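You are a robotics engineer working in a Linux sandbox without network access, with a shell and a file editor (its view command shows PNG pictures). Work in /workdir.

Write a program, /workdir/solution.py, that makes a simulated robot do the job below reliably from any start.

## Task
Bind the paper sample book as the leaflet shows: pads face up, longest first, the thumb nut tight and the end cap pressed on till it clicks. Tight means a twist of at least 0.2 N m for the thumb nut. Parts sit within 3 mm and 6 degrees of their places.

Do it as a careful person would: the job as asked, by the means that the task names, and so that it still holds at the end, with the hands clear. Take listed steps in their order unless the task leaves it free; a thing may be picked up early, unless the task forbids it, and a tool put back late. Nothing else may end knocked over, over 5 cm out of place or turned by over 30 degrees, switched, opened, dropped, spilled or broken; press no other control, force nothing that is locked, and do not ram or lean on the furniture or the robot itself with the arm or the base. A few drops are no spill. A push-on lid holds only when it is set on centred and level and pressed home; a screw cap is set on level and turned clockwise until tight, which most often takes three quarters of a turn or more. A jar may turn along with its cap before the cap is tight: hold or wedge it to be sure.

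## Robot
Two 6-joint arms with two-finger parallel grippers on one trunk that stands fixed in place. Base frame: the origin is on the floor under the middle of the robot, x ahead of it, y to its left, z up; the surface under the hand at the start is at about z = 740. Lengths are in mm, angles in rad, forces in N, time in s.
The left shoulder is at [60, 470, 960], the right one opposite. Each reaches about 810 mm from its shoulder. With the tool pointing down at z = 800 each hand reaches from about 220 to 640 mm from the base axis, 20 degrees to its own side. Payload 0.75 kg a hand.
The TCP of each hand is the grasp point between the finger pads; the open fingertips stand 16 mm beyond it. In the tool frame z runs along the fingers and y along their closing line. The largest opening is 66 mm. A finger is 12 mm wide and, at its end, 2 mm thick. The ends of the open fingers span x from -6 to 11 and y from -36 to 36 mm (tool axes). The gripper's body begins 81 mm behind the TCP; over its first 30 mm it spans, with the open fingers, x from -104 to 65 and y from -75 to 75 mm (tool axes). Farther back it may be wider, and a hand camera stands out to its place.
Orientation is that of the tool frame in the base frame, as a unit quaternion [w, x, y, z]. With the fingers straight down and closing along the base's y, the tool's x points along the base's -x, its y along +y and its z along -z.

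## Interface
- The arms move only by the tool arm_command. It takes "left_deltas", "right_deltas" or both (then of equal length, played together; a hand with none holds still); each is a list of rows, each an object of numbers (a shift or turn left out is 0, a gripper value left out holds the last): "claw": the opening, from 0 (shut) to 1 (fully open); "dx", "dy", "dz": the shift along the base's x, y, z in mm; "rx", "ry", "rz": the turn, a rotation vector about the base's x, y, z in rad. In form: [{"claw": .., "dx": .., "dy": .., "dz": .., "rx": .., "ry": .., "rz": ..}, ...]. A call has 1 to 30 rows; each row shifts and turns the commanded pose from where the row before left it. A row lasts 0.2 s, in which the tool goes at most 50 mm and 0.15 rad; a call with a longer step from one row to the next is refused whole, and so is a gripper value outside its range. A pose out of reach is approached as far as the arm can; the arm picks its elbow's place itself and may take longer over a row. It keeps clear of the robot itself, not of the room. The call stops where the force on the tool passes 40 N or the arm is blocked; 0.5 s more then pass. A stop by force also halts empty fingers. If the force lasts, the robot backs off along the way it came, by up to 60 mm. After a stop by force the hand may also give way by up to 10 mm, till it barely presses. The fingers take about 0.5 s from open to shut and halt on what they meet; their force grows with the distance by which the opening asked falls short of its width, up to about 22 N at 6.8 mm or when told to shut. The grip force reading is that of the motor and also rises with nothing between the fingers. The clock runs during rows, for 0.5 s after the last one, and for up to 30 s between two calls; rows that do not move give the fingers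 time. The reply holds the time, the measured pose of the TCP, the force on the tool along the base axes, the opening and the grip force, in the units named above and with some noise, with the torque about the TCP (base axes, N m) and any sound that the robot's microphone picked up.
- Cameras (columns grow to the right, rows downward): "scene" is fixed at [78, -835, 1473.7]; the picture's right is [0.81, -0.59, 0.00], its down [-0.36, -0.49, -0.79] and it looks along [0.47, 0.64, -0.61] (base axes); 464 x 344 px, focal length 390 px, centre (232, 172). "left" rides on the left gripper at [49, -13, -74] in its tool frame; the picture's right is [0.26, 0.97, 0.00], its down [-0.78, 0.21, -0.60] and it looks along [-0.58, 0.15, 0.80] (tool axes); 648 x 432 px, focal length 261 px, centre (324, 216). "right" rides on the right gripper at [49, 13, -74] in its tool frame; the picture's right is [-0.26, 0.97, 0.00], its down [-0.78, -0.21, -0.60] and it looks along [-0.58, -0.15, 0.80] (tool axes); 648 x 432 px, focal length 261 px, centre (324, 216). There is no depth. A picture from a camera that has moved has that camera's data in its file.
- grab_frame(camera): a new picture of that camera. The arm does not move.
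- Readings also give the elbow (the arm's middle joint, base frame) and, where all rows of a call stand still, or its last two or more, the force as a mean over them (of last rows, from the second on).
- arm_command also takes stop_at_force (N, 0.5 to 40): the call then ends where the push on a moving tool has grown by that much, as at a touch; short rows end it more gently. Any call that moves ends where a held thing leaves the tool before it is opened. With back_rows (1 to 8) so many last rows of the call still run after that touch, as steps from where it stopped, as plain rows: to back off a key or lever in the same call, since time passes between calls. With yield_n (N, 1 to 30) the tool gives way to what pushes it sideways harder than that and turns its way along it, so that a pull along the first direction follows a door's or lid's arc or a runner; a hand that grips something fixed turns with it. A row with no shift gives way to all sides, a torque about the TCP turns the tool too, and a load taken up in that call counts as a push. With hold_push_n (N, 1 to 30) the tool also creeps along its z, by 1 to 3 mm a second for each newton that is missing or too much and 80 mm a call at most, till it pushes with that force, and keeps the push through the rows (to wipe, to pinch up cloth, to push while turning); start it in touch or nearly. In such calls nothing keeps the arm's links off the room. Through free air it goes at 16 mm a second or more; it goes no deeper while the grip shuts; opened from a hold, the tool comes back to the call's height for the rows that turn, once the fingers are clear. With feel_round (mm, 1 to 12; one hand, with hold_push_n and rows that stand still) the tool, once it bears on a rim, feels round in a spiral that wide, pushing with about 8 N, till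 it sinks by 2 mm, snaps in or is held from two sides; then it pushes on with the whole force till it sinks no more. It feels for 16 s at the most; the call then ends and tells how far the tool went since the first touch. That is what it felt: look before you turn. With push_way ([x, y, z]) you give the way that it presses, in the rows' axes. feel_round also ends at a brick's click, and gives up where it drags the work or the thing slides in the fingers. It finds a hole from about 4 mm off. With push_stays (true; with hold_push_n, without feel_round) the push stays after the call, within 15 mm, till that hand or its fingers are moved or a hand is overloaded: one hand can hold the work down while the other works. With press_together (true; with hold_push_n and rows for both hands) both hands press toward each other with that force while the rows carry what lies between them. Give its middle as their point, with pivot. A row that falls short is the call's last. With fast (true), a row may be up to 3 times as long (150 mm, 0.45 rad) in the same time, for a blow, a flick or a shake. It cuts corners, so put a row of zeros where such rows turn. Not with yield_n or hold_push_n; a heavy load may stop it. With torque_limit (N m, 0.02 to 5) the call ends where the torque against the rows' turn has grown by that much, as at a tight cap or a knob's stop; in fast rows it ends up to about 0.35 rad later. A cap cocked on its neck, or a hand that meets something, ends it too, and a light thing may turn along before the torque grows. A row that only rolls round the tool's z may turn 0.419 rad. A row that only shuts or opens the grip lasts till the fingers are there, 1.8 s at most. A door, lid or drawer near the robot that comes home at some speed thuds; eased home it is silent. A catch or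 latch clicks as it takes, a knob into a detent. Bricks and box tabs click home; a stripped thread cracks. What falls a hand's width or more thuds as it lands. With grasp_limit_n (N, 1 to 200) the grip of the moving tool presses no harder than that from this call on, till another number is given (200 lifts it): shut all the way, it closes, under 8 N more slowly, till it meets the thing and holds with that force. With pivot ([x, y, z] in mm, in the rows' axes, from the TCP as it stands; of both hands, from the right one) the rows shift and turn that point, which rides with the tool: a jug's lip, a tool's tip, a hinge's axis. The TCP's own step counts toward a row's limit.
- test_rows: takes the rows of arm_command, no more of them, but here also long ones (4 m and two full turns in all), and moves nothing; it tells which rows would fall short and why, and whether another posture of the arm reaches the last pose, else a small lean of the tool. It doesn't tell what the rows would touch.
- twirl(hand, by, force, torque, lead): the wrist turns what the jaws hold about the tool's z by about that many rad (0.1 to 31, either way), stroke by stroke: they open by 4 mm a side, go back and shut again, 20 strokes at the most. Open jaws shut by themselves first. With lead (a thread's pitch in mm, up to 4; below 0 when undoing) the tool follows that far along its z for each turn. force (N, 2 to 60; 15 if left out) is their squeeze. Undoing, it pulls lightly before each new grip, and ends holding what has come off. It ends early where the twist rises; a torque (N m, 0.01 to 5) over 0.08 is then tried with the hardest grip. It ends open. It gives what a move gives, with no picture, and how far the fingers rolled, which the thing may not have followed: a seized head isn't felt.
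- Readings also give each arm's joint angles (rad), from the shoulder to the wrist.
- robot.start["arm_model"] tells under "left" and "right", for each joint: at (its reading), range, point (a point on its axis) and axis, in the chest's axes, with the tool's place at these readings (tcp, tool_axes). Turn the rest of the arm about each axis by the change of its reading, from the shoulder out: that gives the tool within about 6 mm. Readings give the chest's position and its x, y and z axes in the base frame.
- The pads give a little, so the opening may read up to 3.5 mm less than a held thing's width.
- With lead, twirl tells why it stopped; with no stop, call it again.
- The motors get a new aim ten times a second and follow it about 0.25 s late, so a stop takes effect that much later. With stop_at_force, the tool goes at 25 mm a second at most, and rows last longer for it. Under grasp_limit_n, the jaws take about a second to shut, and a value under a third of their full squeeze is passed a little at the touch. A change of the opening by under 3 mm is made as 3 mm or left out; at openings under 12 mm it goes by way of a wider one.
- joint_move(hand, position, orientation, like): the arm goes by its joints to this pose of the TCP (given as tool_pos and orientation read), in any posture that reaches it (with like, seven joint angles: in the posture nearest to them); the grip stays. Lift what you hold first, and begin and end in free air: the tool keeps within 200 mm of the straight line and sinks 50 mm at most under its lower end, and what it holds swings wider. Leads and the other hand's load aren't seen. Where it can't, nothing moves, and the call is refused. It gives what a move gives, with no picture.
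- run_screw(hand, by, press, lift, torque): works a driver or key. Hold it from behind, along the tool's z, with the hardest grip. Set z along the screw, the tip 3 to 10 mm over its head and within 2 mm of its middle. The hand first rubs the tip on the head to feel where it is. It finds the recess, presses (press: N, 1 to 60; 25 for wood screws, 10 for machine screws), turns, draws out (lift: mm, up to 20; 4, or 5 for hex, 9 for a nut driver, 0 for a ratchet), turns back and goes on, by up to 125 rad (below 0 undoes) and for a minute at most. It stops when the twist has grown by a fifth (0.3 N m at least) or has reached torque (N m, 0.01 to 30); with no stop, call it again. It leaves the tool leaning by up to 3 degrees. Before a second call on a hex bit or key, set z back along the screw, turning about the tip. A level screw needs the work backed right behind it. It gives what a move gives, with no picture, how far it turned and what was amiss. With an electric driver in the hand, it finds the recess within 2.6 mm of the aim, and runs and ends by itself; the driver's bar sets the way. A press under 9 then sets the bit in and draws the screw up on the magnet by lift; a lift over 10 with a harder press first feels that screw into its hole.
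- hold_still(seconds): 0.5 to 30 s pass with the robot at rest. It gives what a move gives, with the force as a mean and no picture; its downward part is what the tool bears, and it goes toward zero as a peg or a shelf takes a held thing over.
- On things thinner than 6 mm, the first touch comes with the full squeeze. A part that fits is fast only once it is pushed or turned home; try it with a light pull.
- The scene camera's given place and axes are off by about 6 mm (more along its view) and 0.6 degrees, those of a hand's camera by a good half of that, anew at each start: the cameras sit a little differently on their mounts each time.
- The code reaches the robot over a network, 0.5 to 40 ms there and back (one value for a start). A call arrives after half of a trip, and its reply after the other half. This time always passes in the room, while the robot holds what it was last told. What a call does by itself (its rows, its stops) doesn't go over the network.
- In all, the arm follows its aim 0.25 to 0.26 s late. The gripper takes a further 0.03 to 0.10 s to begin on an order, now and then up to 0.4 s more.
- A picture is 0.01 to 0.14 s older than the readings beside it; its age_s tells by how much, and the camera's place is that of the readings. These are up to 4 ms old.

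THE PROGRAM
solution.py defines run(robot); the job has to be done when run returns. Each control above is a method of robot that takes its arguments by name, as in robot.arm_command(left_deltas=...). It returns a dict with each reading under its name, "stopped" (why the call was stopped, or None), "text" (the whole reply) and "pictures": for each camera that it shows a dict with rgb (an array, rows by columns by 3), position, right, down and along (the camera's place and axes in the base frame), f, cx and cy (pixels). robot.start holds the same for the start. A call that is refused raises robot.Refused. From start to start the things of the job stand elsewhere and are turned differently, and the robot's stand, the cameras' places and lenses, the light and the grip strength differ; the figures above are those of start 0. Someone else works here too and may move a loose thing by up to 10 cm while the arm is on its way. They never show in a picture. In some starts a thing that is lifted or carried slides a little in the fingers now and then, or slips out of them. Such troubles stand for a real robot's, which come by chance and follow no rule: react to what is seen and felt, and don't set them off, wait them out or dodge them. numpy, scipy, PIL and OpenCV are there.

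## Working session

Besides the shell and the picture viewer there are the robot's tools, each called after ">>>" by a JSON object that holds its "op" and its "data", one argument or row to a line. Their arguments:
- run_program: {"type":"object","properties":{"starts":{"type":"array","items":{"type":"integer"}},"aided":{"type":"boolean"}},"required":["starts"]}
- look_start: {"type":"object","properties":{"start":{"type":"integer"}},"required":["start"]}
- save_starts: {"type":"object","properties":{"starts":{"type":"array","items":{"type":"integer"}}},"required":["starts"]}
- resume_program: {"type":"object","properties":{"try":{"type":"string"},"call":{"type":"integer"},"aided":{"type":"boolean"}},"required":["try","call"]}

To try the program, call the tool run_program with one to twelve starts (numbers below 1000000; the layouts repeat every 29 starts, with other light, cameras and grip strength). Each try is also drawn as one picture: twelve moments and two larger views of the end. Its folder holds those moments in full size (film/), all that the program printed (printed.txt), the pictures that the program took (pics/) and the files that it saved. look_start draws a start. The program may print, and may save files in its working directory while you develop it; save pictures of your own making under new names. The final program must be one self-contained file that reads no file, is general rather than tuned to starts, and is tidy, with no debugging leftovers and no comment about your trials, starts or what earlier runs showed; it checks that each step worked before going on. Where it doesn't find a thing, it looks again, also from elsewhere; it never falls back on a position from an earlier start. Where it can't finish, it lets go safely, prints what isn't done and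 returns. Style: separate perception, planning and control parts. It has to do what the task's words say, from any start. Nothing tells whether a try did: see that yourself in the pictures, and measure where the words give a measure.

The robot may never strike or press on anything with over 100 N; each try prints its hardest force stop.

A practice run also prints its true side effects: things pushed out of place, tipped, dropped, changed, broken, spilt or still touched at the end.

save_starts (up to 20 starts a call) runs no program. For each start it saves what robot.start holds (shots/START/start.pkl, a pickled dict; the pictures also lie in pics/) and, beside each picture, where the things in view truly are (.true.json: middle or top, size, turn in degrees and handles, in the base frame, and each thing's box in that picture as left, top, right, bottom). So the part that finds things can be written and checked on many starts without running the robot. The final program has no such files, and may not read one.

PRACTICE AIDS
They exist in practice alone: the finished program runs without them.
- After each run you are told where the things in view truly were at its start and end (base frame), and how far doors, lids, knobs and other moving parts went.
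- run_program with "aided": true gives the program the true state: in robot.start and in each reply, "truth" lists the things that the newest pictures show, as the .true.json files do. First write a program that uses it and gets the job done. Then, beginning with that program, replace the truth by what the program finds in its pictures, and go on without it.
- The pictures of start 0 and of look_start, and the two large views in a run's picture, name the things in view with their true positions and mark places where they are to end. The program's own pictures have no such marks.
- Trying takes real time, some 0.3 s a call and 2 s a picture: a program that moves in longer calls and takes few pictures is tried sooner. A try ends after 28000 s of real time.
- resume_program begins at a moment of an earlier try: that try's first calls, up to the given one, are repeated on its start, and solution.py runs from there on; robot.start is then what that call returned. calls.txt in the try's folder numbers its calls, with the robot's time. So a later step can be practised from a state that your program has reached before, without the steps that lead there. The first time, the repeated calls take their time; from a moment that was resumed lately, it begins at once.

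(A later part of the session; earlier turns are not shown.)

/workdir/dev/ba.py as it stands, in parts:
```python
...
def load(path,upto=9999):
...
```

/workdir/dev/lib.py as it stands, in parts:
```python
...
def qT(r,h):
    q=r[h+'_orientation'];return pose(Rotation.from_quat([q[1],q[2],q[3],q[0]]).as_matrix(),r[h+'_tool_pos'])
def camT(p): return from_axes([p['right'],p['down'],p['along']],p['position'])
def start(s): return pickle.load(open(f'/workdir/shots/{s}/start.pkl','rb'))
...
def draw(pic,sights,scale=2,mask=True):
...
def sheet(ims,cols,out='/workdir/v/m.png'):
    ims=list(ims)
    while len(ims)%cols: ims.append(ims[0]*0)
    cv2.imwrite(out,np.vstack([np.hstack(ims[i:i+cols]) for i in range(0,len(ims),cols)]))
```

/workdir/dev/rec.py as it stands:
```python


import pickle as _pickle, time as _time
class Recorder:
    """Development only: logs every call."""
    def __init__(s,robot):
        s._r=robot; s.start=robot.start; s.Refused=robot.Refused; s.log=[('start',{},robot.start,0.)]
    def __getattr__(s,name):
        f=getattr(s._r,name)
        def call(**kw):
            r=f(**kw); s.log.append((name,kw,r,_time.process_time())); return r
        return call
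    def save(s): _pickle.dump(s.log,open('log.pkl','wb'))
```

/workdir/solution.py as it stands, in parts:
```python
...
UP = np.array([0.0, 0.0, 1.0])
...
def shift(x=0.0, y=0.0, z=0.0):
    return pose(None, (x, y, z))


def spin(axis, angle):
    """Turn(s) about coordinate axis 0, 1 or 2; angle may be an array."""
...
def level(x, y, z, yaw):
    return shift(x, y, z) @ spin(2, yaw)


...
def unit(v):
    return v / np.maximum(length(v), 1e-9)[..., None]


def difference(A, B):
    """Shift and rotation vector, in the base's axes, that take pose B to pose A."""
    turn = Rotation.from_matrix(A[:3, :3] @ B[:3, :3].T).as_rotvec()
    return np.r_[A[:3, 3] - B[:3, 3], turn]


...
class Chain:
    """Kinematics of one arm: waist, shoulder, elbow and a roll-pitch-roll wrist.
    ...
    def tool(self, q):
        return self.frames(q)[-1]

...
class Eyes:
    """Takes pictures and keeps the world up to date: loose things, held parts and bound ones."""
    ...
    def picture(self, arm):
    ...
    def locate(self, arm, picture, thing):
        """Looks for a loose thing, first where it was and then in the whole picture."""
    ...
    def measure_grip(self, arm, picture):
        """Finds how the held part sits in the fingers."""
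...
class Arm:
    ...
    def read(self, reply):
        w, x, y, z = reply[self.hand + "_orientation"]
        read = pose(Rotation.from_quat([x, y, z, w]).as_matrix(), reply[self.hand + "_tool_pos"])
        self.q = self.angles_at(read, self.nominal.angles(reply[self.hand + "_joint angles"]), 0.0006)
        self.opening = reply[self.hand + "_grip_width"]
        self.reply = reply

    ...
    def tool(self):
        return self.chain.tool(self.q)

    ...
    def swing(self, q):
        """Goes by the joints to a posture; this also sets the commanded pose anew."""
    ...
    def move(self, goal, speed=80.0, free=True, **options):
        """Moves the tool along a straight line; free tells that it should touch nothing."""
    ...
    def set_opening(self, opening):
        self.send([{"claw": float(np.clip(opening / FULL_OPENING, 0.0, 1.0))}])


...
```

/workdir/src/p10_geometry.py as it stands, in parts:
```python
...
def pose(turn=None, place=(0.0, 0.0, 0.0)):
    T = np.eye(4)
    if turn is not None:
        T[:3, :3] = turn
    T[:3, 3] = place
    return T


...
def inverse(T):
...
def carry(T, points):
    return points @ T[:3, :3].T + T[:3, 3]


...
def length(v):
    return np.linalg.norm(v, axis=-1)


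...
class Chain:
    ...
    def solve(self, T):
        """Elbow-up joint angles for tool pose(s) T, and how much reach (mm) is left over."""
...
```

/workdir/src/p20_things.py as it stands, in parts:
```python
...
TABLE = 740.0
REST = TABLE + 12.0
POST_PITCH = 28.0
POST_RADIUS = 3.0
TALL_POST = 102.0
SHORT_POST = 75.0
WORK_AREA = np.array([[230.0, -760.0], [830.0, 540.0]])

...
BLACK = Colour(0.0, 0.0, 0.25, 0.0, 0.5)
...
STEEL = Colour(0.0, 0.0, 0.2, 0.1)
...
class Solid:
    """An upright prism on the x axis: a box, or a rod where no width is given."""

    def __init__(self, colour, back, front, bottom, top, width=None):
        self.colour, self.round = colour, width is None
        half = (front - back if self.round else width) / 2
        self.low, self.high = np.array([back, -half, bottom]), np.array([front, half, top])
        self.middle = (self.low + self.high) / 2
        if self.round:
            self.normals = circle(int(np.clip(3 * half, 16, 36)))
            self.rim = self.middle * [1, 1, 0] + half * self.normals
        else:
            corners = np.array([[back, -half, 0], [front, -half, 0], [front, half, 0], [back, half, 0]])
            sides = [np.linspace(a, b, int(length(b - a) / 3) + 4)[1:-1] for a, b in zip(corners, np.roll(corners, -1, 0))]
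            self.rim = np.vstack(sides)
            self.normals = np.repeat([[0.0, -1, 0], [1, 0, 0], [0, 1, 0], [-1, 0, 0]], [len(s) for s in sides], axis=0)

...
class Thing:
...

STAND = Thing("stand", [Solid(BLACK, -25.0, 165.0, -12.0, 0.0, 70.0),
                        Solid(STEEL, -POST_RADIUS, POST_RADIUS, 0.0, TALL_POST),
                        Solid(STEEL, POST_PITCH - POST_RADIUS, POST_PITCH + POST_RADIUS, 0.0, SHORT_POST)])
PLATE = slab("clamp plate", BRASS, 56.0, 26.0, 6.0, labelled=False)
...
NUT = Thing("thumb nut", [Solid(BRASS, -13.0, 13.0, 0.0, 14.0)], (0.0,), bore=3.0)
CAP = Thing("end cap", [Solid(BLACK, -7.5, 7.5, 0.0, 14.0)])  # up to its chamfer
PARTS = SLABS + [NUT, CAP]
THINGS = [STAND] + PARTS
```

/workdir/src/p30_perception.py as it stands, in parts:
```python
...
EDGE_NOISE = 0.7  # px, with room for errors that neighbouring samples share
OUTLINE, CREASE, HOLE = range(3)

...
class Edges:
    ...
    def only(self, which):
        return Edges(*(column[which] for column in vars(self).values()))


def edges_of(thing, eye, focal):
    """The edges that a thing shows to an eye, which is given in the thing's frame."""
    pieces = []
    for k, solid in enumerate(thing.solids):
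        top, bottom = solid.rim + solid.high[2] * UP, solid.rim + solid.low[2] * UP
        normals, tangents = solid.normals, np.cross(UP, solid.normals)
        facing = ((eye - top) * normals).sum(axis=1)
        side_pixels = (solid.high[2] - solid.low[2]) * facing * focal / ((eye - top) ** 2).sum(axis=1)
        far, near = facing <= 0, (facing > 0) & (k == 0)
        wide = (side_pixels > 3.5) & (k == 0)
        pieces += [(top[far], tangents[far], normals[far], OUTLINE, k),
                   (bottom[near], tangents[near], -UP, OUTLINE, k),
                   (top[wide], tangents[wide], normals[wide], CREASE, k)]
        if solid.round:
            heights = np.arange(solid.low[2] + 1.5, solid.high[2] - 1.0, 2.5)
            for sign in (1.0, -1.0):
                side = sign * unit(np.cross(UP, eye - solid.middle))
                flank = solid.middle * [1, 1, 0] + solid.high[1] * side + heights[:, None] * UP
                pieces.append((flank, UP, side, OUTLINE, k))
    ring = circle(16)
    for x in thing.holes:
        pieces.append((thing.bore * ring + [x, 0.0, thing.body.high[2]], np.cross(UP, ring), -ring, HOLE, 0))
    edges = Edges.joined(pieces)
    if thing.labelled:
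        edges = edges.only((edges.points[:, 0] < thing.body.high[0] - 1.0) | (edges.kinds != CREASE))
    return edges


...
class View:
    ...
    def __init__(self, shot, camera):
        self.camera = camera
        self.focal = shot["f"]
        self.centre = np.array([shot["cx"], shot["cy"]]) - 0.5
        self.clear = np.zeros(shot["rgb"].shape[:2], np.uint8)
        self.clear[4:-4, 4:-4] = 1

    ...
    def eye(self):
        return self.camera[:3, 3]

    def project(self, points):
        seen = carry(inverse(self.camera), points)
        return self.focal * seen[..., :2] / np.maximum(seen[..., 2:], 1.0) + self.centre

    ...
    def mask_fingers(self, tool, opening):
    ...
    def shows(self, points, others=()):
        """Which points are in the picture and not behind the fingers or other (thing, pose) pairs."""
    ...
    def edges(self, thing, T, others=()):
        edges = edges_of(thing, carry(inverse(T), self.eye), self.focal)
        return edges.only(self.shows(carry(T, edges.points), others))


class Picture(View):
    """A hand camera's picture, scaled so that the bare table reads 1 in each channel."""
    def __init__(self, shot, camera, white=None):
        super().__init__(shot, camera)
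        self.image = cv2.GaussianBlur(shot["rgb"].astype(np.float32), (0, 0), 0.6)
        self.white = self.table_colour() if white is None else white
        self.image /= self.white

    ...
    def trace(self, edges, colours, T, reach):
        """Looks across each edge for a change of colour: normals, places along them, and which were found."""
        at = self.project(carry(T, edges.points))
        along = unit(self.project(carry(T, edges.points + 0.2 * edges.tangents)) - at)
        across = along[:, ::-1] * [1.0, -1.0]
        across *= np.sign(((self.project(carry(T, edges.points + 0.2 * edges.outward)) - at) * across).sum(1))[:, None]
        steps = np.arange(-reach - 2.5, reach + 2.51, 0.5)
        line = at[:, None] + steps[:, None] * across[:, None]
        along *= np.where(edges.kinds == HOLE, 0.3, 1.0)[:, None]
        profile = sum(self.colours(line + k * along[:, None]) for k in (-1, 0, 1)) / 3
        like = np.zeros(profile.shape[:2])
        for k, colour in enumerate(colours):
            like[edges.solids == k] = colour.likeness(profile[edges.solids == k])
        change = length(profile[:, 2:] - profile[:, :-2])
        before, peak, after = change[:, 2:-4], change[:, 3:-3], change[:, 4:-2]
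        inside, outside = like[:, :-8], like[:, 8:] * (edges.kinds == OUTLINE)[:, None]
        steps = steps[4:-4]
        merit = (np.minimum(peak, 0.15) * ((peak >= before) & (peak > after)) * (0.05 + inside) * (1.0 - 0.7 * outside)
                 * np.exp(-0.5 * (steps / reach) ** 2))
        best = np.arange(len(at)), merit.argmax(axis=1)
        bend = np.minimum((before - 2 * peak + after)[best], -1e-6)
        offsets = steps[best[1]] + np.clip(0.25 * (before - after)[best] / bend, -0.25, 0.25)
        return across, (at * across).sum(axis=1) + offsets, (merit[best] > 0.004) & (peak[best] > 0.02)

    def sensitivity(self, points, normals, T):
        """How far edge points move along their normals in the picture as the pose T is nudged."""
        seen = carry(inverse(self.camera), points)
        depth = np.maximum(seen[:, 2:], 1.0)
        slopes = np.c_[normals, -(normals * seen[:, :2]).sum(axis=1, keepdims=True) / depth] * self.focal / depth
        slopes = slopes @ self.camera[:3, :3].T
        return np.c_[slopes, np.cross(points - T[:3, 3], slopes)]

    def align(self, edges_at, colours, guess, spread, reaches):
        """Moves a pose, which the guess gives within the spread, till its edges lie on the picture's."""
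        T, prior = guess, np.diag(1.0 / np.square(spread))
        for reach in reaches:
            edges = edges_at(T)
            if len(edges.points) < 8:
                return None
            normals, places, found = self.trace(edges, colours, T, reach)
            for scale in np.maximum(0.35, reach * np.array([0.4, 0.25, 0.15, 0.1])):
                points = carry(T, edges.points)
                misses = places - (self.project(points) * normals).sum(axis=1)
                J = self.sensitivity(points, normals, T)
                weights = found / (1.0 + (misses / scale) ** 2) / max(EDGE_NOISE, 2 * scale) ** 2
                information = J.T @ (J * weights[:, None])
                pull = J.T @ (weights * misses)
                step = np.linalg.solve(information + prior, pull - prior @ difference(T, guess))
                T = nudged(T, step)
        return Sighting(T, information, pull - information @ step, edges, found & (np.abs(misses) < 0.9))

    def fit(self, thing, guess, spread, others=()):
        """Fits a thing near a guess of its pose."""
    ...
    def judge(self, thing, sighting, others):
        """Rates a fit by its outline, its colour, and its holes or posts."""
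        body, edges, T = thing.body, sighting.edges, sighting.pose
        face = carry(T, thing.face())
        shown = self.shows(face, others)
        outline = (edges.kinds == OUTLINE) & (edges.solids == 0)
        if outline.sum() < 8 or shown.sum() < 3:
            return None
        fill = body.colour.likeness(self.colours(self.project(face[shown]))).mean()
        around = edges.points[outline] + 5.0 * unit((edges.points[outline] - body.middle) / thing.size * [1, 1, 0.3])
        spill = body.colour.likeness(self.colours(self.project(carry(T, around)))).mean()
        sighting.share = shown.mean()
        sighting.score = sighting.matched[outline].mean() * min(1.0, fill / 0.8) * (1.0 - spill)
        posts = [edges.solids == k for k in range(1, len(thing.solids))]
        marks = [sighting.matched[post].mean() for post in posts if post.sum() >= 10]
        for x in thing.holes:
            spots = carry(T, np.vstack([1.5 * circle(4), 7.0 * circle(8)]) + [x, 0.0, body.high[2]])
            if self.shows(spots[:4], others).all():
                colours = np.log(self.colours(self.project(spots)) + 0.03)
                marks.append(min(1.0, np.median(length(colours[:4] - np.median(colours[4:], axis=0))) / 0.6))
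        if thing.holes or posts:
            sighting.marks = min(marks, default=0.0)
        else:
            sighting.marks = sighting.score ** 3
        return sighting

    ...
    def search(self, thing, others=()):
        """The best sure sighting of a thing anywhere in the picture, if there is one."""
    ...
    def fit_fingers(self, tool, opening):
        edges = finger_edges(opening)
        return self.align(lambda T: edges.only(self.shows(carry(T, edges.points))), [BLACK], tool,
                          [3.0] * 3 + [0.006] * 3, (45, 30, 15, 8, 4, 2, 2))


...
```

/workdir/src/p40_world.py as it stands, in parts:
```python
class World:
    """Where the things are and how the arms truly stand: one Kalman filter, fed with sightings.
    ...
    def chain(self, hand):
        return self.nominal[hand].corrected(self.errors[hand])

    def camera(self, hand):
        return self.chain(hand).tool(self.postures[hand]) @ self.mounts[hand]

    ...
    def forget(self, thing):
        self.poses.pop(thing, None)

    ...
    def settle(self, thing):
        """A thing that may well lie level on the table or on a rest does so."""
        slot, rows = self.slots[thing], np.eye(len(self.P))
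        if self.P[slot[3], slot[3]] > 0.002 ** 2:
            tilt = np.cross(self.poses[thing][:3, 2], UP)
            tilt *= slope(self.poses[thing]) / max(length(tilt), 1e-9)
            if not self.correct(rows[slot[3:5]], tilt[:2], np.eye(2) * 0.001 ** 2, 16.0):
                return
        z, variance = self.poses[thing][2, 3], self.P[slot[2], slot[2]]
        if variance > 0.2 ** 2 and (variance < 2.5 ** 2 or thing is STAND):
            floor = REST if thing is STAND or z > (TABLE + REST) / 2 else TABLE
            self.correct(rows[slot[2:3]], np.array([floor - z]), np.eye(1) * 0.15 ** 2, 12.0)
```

View /workdir/v/m.png

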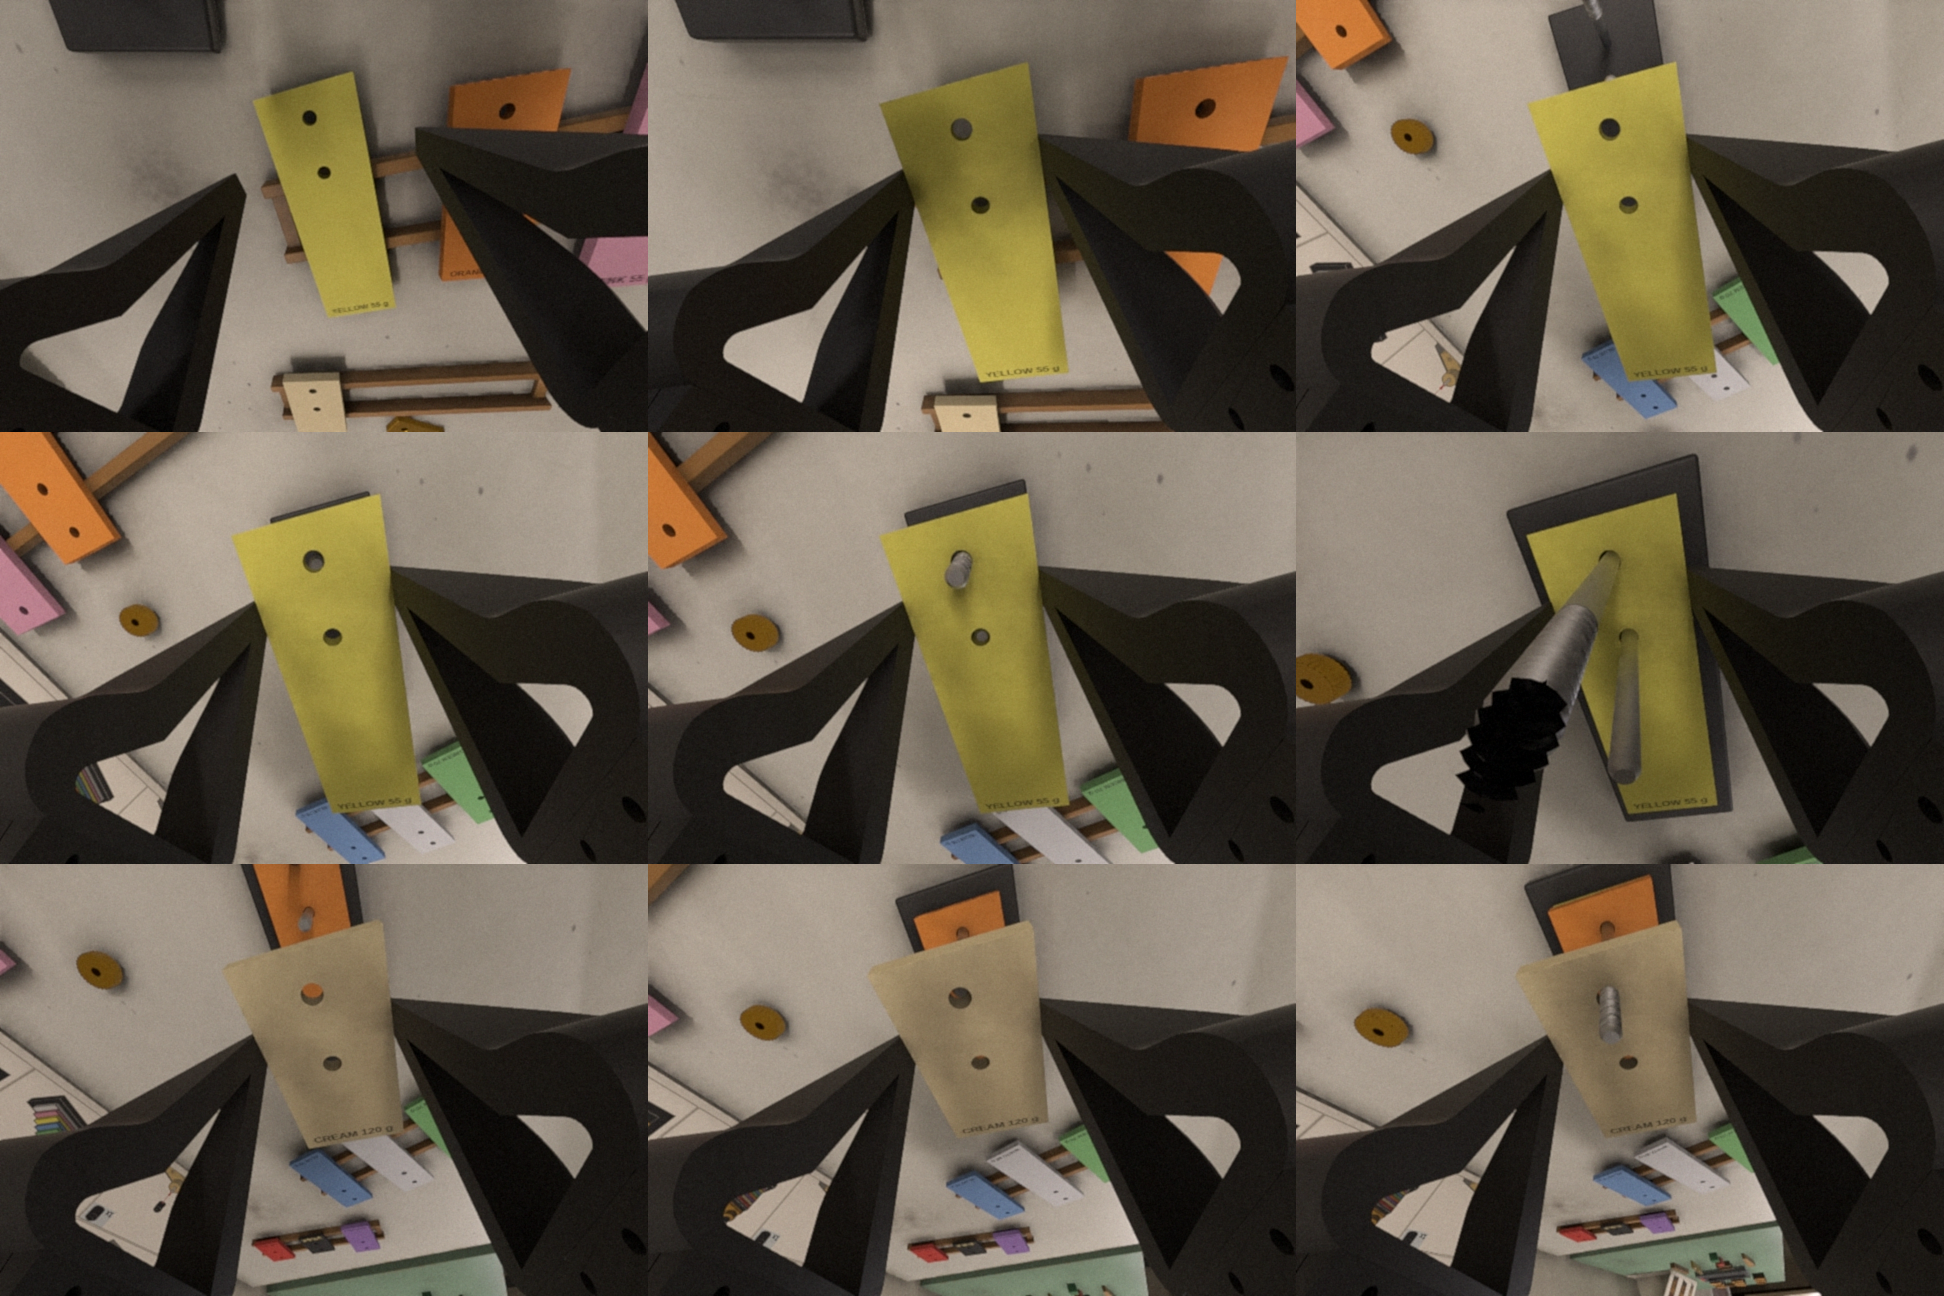

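```bash
cd /workdir/dev && cat > t5.py <<'E'
from lib import *
import os
def pics(run):
    L=pickle.load(open(f'/workdir/runs/{run}/log.pkl','rb'));prev=L[0][2];W={};M={}
    for h in('left','right'):
        sh=prev['pictures'][h];p=Picture(sh,camT(sh));W[h]=p.white;M[h]=inverse(p.camera)@p.fit_fingers(qT(prev,h),66.).pose
    for i,(n,kw,r,c) in enumerate(L):
        if n=='grab_frame' and kw['camera']!='scene':
            h=kw['camera'];sh=r['pictures'][h];p=Picture(sh,camT(sh),W[h]);p.mask_fingers(p.camera@M[h],prev[h+'_grip_width']);yield i,h,p
        elif n!='grab_frame': prev=r
def stand(v):
    back,front,thick,w,h1,h2,x2,r,y1=v
    return Thing('stand',[Solid(BLACK,back,front,-thick,0.,w),Solid(STEEL,-r,r,0,h1),Solid(STEEL,x2-r,x2+r,0,h2)])
if __name__=='__main__':
    S=[]
    for run in('006_start0','006_start5','004_start0'):
        if not os.path.exists(f'/workdir/runs/{run}/log.pkl'): continue
        for i,h,p in pics(run):
            g=p.search(STAND)
            if g and g.share>.6 and length(g.pose[:3,3]-p.eye)<340: S.append([p,g.pose])
    print(len(S))
    v=np.array([-25,165,14,70,100,73,28,3.,0]);free=[0,1,2,4,5,7]
    for it in range(6):
        A=np.zeros((len(free),)*2);b=np.zeros(len(free));res={}
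        for k,(p,T) in enumerate(S):
            th=stand(v);g=p.fit(th,T,[1.5]*3+[.02]*3);T=S[k][1]=g.pose;e=g.edges
            n,pl,f=p.trace(e,[s.colour for s in th.solids],T,3);X=carry(T,e.points);m=pl-(p.project(X)*n).sum(1);J=p.sensitivity(X,n,T);w=f/(1+(m/.5)**2)
            sl=J[:,:3]@T[:3,:3];P=e.points;b0=e.solids==0;D=np.zeros((len(m),9))
            D[:,0]=sl[:,0]*(b0&(P[:,0]<v[0]+.01));D[:,1]=sl[:,0]*(b0&(P[:,0]>v[1]-.01));D[:,2]=-sl[:,2]*(b0&(P[:,2]<-1))
            D[:,4]=sl[:,2]*((e.solids==1)&(P[:,2]>v[4]-.01));D[:,5]=sl[:,2]*((e.solids==2)&(P[:,2]>v[5]-.01));D[:,7]=(sl*e.outward).sum(1)*~b0;D[:,6]=sl[:,0]*(e.solids==2)
            D=D[:,free];Q=np.linalg.solve(J.T@(J*w[:,None])+np.eye(6)*1e-4,J.T@(D*w[:,None]));D=D-J@Q;A+=D.T@(D*w[:,None]);b+=D.T@(w*m)
            px=length(sl)
            for name,mk in(('top',b0&(e.kinds==0)&(P[:,2]>-1)),('bottom',b0&(P[:,2]<-1)),('crease',e.kinds==1),('flank1',(e.solids==1)&(P[:,2]<v[4]-.01)),('flank2',(e.solids==2)&(P[:,2]<v[5]-.01)),('tip1',(e.solids==1)&(P[:,2]>v[4]-.01)),('tip2',(e.solids==2)&(P[:,2]>v[5]-.01))):
                res.setdefault(name,[]).extend(np.where(f,m,np.nan)[mk])
        v[free]+=np.linalg.solve(A,b);print(v)
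    print(np.sqrt(np.diag(np.linalg.inv(A)))*.5)
    for k,r in res.items(): r=np.array(r);print(k,len(r),np.isnan(r).mean().round(2),np.nanpercentile(r,[16,50,84]))
    S.sort(key=lambda s:length(s[1][:3,3]-s[0].eye));ims=[]
    for p,T in S[:8]:
        g=p.fit(stand(v),T,[1.]*3+[.01]*3);u=p.project(carry(T,np.array([20,0,50.])))
        ims.append(cv2.getRectSubPix(draw(p,[g],3),(480,480),tuple(map(float,u*3))))
    sheet(ims,4)
E
OMP_NUM_THREADS=1 python3 t5.py
```

```text
8
[-24.82 166.07  11.78  70.   100.72  73.46  28.     3.     0.  ]
[-24.66 166.28  10.45  70.   100.75  73.46  28.     3.     0.  ]
[-24.59 166.4    9.9   70.   100.84  73.58  28.     2.99   0.  ]
[-24.57 166.47   9.62  70.   100.88  73.68  28.     2.99   0.  ]
[-24.56 166.48   9.44  70.   100.87  73.71  28.     2.99   0.  ]
[-24.56 166.5    9.36  70.   100.87  73.72  28.     2.99   0.  ]
[0.14 0.13 0.17 0.28 0.25 0.01]
top 818 0.0 [-0.1  -0.01  0.09]
bottom 222 0.0 [-0.55 -0.04  0.45]
crease 77 0.0 [-0.82  0.    0.34]
flank1 309 0.01 [-1.7  -0.15  0.23]
flank2 429 0.01 [-0.76  0.    0.28]
tip1 29 0.0 [-0.61 -0.01  0.45]
tip2 66 0.03 [-0.37 -0.    0.25]
```

View /workdir/v/m.png

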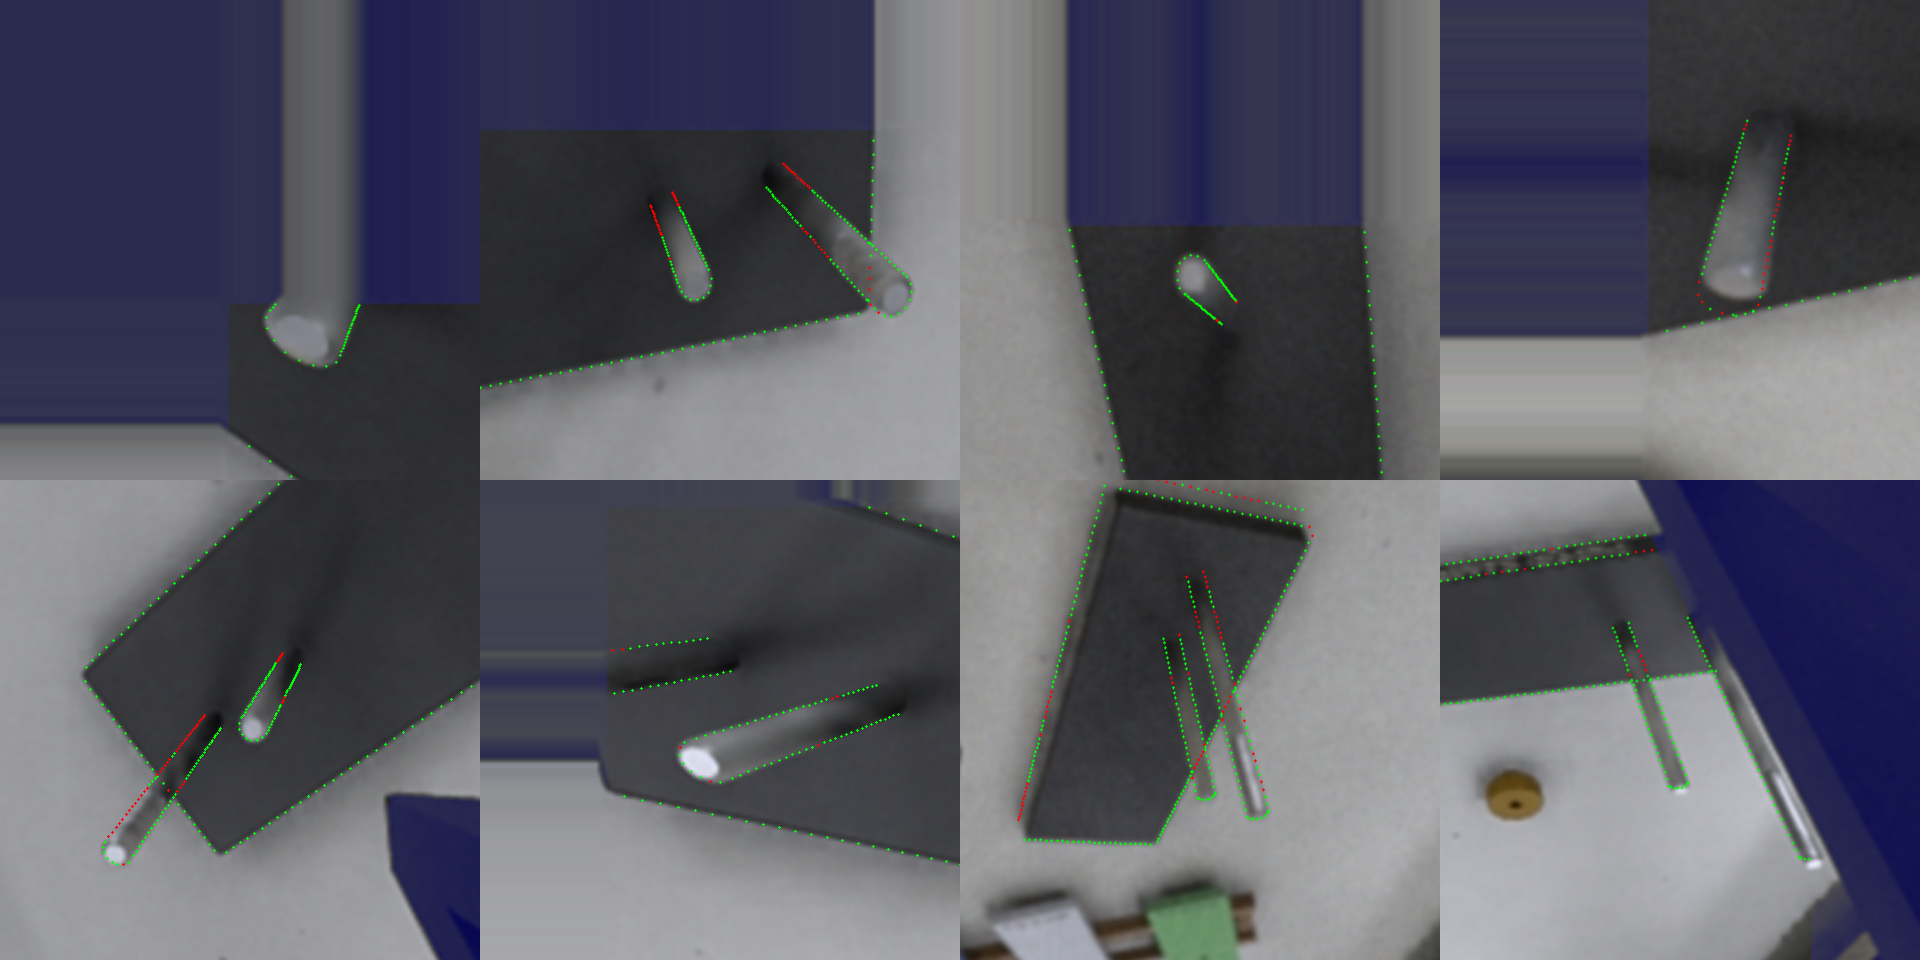

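```bash
cd /workdir && python3 - <<'E'
p='src/p20_things.py';s=open(p).read()
s=s.replace('''    def __init__(self, colour, back, front, bottom, top, width=None):
        self.colour, self.round = colour, width is None
''','''    def __init__(self, colour, back, front, bottom, top, width=None, bevel=0.0):
        self.colour, self.round, self.bevel = colour, width is None, bevel
''')
s=s.replace('''TALL_POST = 102.0
SHORT_POST = 75.0
''','''BASE = 14.0
TALL_POST = 100.0
SHORT_POST = 73.0
''')
s=s.replace('''[Solid(BLACK, -25.0, 165.0, -12.0, 0.0, 70.0),
                        Solid(STEEL, -POST_RADIUS, POST_RADIUS, 0.0, TALL_POST),
                        Solid(STEEL, POST_PITCH - POST_RADIUS, POST_PITCH + POST_RADIUS, 0.0, SHORT_POST)])''','''[Solid(BLACK, -25.0, 165.0, -BASE, 0.0, 70.0, bevel=2.0),
                        Solid(STEEL, -3.0, 3.0, 0.0, TALL_POST, bevel=1.0),
                        Solid(STEEL, POST_PITCH - 3.0, POST_PITCH + 3.0, 0.0, SHORT_POST, bevel=1.0)])''')
s=s.replace('POST_RADIUS = 3.0\n','')
s=s.replace('CAP = Thing("end cap", [Solid(BLACK, -7.5, 7.5, 0.0, 14.0)])  # up to its chamfer','CAP = Thing("end cap", [Solid(BLACK, -7.5, 7.5, 0.0, 16.0, bevel=3.0)])')
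open(p,'w').write(s)
p='src/p30_perception.py';s=open(p).read()
s=s.replace('''        far, near = facing <= 0, (facing > 0) & (k == 0)
        wide = (side_pixels > 3.5) & (k == 0)
''','''        far, near = facing <= 0, (facing > 0) & (k == 0)
        wide = (side_pixels > 3.5) & (solid.bevel == 0.0)
        top += solid.bevel * (unit(np.cross(tangents, eye - top)) - normals - UP)
''')
s=s.replace("(bottom[near], tangents[near], -UP, OUTLINE, k)","(bottom[near], tangents[near], -UP, FOOT, k)")
s=s.replace("OUTLINE, CREASE, HOLE = range(3)","OUTLINE, FOOT, CREASE, HOLE = range(4)\nTRUST = np.array([1.0, 0.25, 0.5, 1.0])")
s=s.replace("like[:, 8:] * (edges.kinds == OUTLINE)[:, None]","like[:, 8:] * (edges.kinds <= FOOT)[:, None]")
s=s.replace("outline = (edges.kinds == OUTLINE) & (edges.solids == 0)","outline = (edges.kinds <= FOOT) & (edges.solids == 0)")
s=s.replace("weights = found / (1.0","weights = found * TRUST[edges.kinds] / (1.0")
s=s.replace("solid.high[2] - 1.0, 2.5)","solid.high[2] - solid.bevel, 2.5)")
open(p,'w').write(s)
p='src/p40_world.py';s=open(p).read()
s=s.replace("floor = REST if thing is STAND or z > (TABLE + REST) / 2 else TABLE","floor = TABLE + BASE if thing is STAND else REST if z > (TABLE + REST) / 2 else TABLE")
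open(p,'w').write(s)
E
cat > dev/e7.py <<'E'
def run(robot):
    R=Recorder(robot)
    try: work(R)
    finally: R.save()
def work(R):
    np.set_printoptions(precision=2,suppress=True,linewidth=170)
    world=World({h:Chain(R.start['arm_model'][h],R.start['chest position']) for h in('left','right')})
    arms={h:Arm(R,h,world) for h in('left','right')};eyes=Eyes(R,world,arms)
    D=pose(np.diag([-1.,1,-1]));a=arms['right']
    arms['left'].swing(arms['left'].chain.solve(shift(280,520,980)@D)[0])
    def go(T): a.swing(a.chain.solve(T)[0])
    for T in (level(380,-200,980,0)@spin(1,.15)@D,level(420,-200,930,.8)@spin(1,.15)@D):
        go(T);p=eyes.picture(a);print([t.name for t in THINGS if eyes.locate(a,p,t)])
    for yaw,x,y,h,lean in((-1.5,10,0,60,.2),(-.7,30,0,40,.3),(0,20,20,45,.3),(.7,0,0,35,0),(1.4,15,0,40,.25),(2.2,20,0,50,0),(2.9,0,0,40,.1),(1.4,0,-30,30,.2)):
        go(level(*carry(world.poses[STAND],np.array([x,y,TALL_POST+h])),yaw)@spin(1,lean)@D);p=eyes.picture(a);print(eyes.locate(a,p,STAND),world.poses[STAND][:3,3],end=' ')
    print(world.errors['right'][:6]*1000)
    def upright(P,roll):
        T=shift(*P)@D;q=a.chain.solve(T)[0];return T@spin(2,roll-q[5])
    def rel(): return difference(inverse(world.poses[STAND])@a.tool()@a.grip,np.eye(4))[:3]
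    for part in(NUT,CAP):
        at=lambda:upright(world.poses[part][:3,3]+[0,0,17.5],0.)
        go(shift(z=150)@at());go(shift(z=45)@at());p=eyes.picture(a);print(part.name,eyes.locate(a,p,part),world.poses[part][:3,3],a.chain.solve(at())[1])
        a.set_opening(40);T=at();a.move(shift(z=10)@T);print(' down',a.move(T,30))
        a.set_opening(0);a.held=part;a.grip=inverse(a.tool())@world.poses[part];a.grip[1,3]=0;world.forget(part);g0=a.grip
        print(' width',a.opening);a.move(shift(z=40)@a.tool())
        p=eyes.picture(a);print(' grip',eyes.measure_grip(a,p),g0[:3,3],a.grip[:3,3],a.grip[:3,2]);a.grip=pose(g0[:3,:3],a.grip[:3,3])
        go(shift(z=120)@a.tool())
        def at(h,s=0):
            T=upright(carry(world.poses[STAND],np.array([0,0,h])),-1.5);return T@shift(*-a.grip[:3,3])@shift(-s)
        go(at(TALL_POST+25,30));p=eyes.picture(a);print(' aim',eyes.locate(a,p,STAND),world.poses[STAND][:3,3])
        a.move(at(TALL_POST+10))
        for k in range(4):
            a.move(at(TALL_POST+4),30);print('  hover',rel())
            if length(rel()[:2])<.6: break
        eyes.picture(a)
        if part is NUT:
            a.move(at(TALL_POST-4),15,False);print('  set',rel(),a.reply['right_force']);eyes.picture(a)
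            for by,lead in((6.3,1.5),(6.3,1.5),(12.6,1.5)):
                t=a.reply['time_s'];a.read(R.twirl(hand='right',by=by,force=15,torque=.25,lead=lead));print('  twirl',a.reply['time_s']-t,rel(),a.q[5],a.opening,a.reply['stopped'],[l for l in a.reply['text'].split('\n') if not l.startswith(('left','right','chest','time'))])
                p=eyes.picture(a);g0=a.grip;print('    ',eyes.measure_grip(a,p),rel());a.grip=g0
            a.swing(a.q)
        else:
            for h in(-3,-6,-9,-12,-15,-18):
                a.move(at(TALL_POST+h),15,False);print('  press',h,rel(),a.reply['right_force'],a.reply['stopped'],[l for l in a.reply['text'].split('\n') if not l.startswith(('left','right','chest','time'))])
                if 'click' in a.reply['text'] or a.reply['stopped']: break
            eyes.picture(a)
        a.set_opening(66);a.held=None;a.move(shift(z=45)@a.tool());eyes.picture(a);go(shift(z=40)@a.tool())
E
cat src/p*.py dev/rec.py dev/e7.py > solution.py; python3 -m py_compile solution.py; cd dev; OMP_NUM_THREADS=1 python3 t3.py | grep -v '^miss' | grep 'stand\|cap\|FALSE'
```

```text
stand Counter({'T': 29}) [0.59 0.86 0.56 0.74]
end cap Counter({'T': 14, 'm': 12}) [0.81 0.94 0.54 0.84]
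```

>>> {"op": "run_program", "data": {
  "starts": [0],
  "aided": true
}}

```text
start 0: the program ran to its end; ended at 84 s after 81 calls; force stops 1, the hardest at 40 N; side effects: none; picture: runs/011_start0/film.png
truly, at the start (base frame, mm): sample book stand middle [445.0, -105.0, 797.0], turned 80.0 degrees; white sample pad middle [470.0, 132.0, 755.0], turned -74.0 degrees; pink sample pad middle [675.0, -292.0, 755.0], turned -92.0 degrees; yellow sample pad middle [506.0, -299.0, 755.0], turned -86.0 degrees; blue sample pad middle [553.0, 151.0, 755.0], turned -79.0 degrees; green sample pad middle [387.0, 113.0, 755.0], turned -74.0 degrees; orange sample pad middle [590.0, -295.0, 755.0], turned -92.0 degrees; purple sample pad middle [582.0, 341.0, 755.0], turned -96.0 degrees; cream sample pad middle [457.0, -491.0, 755.0], turned -93.0 degrees; red sample pad middle [751.0, 317.0, 755.0], turned -95.0 degrees; cover board middle [666.0, 329.0, 754.0], turned -95.0 degrees; clamp plate middle [548.0, -567.0, 743.0], turned -32.0 degrees; thumb nut middle [603.0, -182.0, 747.0], turned 75.0 degrees; end cap middle [425.0, -283.0, 748.0], turned -155.0 degrees; slat rest middle [470.0, 132.0, 746.0], turned -77.0 degrees
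truly, at the end (base frame, mm): sample book stand middle [445.0, -105.0, 797.0], turned 80.0 degrees; white sample pad middle [470.0, 132.0, 755.0], turned -74.0 degrees; pink sample pad middle [675.0, -292.0, 755.0], turned -92.0 degrees; yellow sample pad middle [502.0, -303.0, 755.0], turned -79.0 degrees; blue sample pad middle [553.0, 151.0, 755.0], turned -79.0 degrees; green sample pad middle [387.0, 113.0, 755.0], turned -74.0 degrees; orange sample pad middle [590.0, -295.0, 755.0], turned -92.0 degrees; purple sample pad middle [582.0, 341.0, 755.0], turned -96.0 degrees; cream sample pad middle [457.0, -491.0, 755.0], turned -93.0 degrees; red sample pad middle [751.0, 317.0, 755.0], turned -95.0 degrees; cover board middle [666.0, 329.0, 754.0], turned -95.0 degrees; clamp plate middle [548.0, -567.0, 743.0], turned -32.0 degrees; thumb nut middle [603.0, -182.0, 747.0], turned 75.0 degrees; end cap middle [427.0, -278.0, 748.0], turned -158.0 degrees; slat rest middle [590.0, -295.0, 746.0], turned -88.0 degrees; slat rest middle [470.0, 132.0, 746.0], turned -77.0 degrees
['stand', 'pink pad', 'yellow pad', 'orange pad', 'thumb nut', 'end cap']
['stand', 'yellow pad', 'orange pad', 'thumb nut', 'end cap']
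True [ 429.56 -151.22  753.96] True [ 428.52 -153.29  753.95] True [ 428.   -155.26  753.95] True [ 428.2  -155.3   753.96] True [ 427.48 -155.58  753.96] True [ 427.28 -155.51  753.96] True [ 427.55 -155.32  753.96] True [ 427.13 -155.27  753.96] [ 10.4   11.3  -19.74  77.65  22.36 -14.03]
thumb nut True [ 597.95 -157.59  740.08] -11.52468194815981
 down [-34.29 -20.77  -3.8   -0.05   0.08  -0.02]
 width 0.0
 grip False [-44.81   0.     8.78] [-44.81   0.     8.78] [ 0.11  0.   -0.99]
 aim True [ 426.57 -154.55  753.92]
  hover [-10.1   11.34  51.21]
  hover [-13.56  14.84  52.23]
  hover [  0.27   0.56 100.68]
  hover [ -1.12   2.38 102.9 ]
  set [-2.23  2.99 78.99] [2.3, 2.3, 4.8]
  twirl 2.1000000000000014 [-2.58  3.33 78.32] -1.5919117446506865 0.0 the jaws are shut, and hold nothing ['fingers rolled: 0.0', 'strokes: 0', 'stopped: the jaws are shut, and hold nothing']
     False [-3.03  2.42 78.41]
  twirl 2.1000000000000014 [-2.92  3.35 77.78] -1.5920647539783803 0.0 the jaws are shut, and hold nothing ['fingers rolled: 0.0', 'strokes: 0', 'stopped: the jaws are shut, and hold nothing']
     False [-3.32  2.65 77.9 ]
  twirl 2.1000000000000014 [-3.18  3.51 77.46] -1.5920760438349792 0.0 the jaws are shut, and hold nothing ['fingers rolled: 0.0', 'strokes: 0', 'stopped: the jaws are shut, and hold nothing']
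     False [-3.4   2.8  77.27]
end cap True [ 420.17 -263.51  739.94] 194.2753375712058
 down [-4.85 -5.49  0.97 -0.02  0.02  0.02]
 width 24.6
 grip False [-4.94  0.   18.62] [-4.94  0.   18.62] [ 0.02  0.   -1.  ]
 aim True [ 422.91 -153.72  753.98]
  hover [-3.58  2.57 96.73]
  hover [-0.7  -1.3  99.68]
  hover [ -1.78   0.07 102.23]
  hover [  0.2   -0.33 103.7 ]
  press -3 [ 0.24 -1.02 96.27] [1.6, 1.6, 5.3] None ['stops so far: 1, the hardest at 40 N']
  press -6 [-1.77  0.89 93.71] [1.1, 1.1, 4.4] None ['stops so far: 1, the hardest at 40 N']
  press -9 [-1.13 -0.05 88.72] [-8.8, -6.2, 3.0] None ['stops so far: 1, the hardest at 40 N']
  press -12 [-0.29 -0.69 87.08] [-5.4, -4.7, 2.6] None ['stops so far: 1, the hardest at 40 N']
  press -15 [ 0.   -1.06 84.36] [-1.0, -0.1, 4.9] None ['stops so far: 1, the hardest at 40 N']
  press -18 [ 0.22 -1.04 81.57] [0.1, -0.5, 5.4] None ['stops so far: 1, the hardest at 40 N']
```

```bash
cd /workdir/dev && cat > t6.py <<'E'
from t5 import *
def stand(v):
    back,front,thick,w,h1,h2,x2,r,b0,b1=v
    return Thing('stand',[Solid(BLACK,back,front,-thick,0.,w,b0),Solid(STEEL,-r,r,0,h1,bevel=b1),Solid(STEEL,x2-r,x2+r,0,h2,bevel=b1)])
S=[]
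for run in('011_start0','006_start0','006_start5'):
    for i,h,p in pics(run):
        if run[:3]=='011' and i>24: break
        g=p.search(STAND)
        if g and g.share>.4 and length(g.pose[:3,3]-p.eye)<360: S.append([p,g.pose])
print(len(S))
for free in([0,1,2,4,5,7,8,9],[2,4,5,8,9]):
  v=np.array([-25,165,14,70,100,73,28,3.,2,1])
  for it in range(6):
    A=np.zeros((len(free),)*2);b=np.zeros(len(free));res={}
    for k,(p,T) in enumerate(S):
        th=stand(v);g=p.fit(th,T,[1.5]*3+[.02]*3);T=S[k][1]=g.pose;eye=carry(inverse(T),p.eye);e=edges_of(th,eye,p.focal);sh=p.shows(carry(T,e.points));e=e.only(sh)
        n,pl,f=p.trace(e,[s.colour for s in th.solids],T,2.5);X=carry(T,e.points);m=pl-(p.project(X)*n).sum(1);J=p.sensitivity(X,n,T);w=f/(1+(m/.4)**2)*TRUST[e.kinds]
        sl=J[:,:3]@T[:3,:3];P=e.points;b0=e.solids==0;D=np.zeros((len(m),10));tip=(e.tangents[:,2]==0)&(e.kinds==0);nn=np.cross(e.tangents,UP)
        D[:,0]=sl[:,0]*(b0&(nn[:,0]<-.9));D[:,1]=sl[:,0]*(b0&(nn[:,0]>.9));D[:,2]=-sl[:,2]*(e.kinds==FOOT)
        D[:,4]=sl[:,2]*((e.solids==1)&tip);D[:,5]=sl[:,2]*((e.solids==2)&tip);D[:,7]=(sl*e.outward).sum(1)*~b0;D[:,6]=sl[:,0]*(e.solids==2)
        bv=(sl*(unit(np.cross(e.tangents,eye-P))-nn-UP)).sum(1)*tip;D[:,8]=bv*b0;D[:,9]=bv*~b0
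        D=D[:,free];Q=np.linalg.solve(J.T@(J*w[:,None])+np.eye(6)*1e-4,J.T@(D*w[:,None]));D=D-J@Q;A+=D.T@(D*w[:,None]);b+=D.T@(w*m)
        for name,mk in(('top',b0&(e.kinds==0)),('bottom',e.kinds==FOOT),('flank1',(e.solids==1)&~tip),('flank2',(e.solids==2)&~tip),('tip1',(e.solids==1)&tip),('tip2',(e.solids==2)&tip)):
            res.setdefault(name,[]).extend(np.where(f,m,np.nan)[mk])
    v[free]+=np.linalg.solve(A,b)
  print(v);print(np.sqrt(np.diag(np.linalg.inv(A)))*.5)
  for k,r in res.items(): r=np.array(r);print(k,len(r),np.isnan(r).mean().round(2),np.nanpercentile(r,[16,50,84]))
ims=[]
for p,T in S[:8]:
    g=p.fit(stand(v),T,[1.]*3+[.01]*3);u=p.project(carry(T,np.array([20,0,50.])))
    ims.append(cv2.getRectSubPix(draw(p,[g],3),(480,400),tuple(map(float,u*3))))
sheet(ims,4)
E
OMP_NUM_THREADS=1 python3 t6.py
```

```text
18
[-24.95 166.49   8.75  70.   100.48  73.19  28.     3.03  -0.39  -2.19]
[0.06 0.18 0.71 1.08 1.06 0.01 1.14 0.91]
top 1703 0.0 [-0.1  -0.01  0.1 ]
bottom 625 0.01 [-0.5  -0.09  0.61]
flank1 1047 0.02 [-1.02 -0.11  0.26]
flank2 963 0.03 [-0.66  0.01  0.29]
tip1 91 0.0 [-1.28 -0.12  0.3 ]
tip2 133 0.02 [-0.35 -0.02  0.27]
[-25.   165.    12.74  70.    93.98  67.18  28.     3.     7.66  -1.05]
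[0.53 0.79 0.78 0.68 0.82]
top 1703 0.0 [-0.1  -0.01  0.1 ]
bottom 623 0.01 [-1.33 -0.19  0.44]
flank1 967 0.02 [-0.94 -0.06  0.32]
flank2 869 0.03 [-0.53  0.04  0.31]
tip1 91 0.0 [-0.91 -0.02  0.36]
tip2 132 0.02 [-0.21  0.01  0.25]
```

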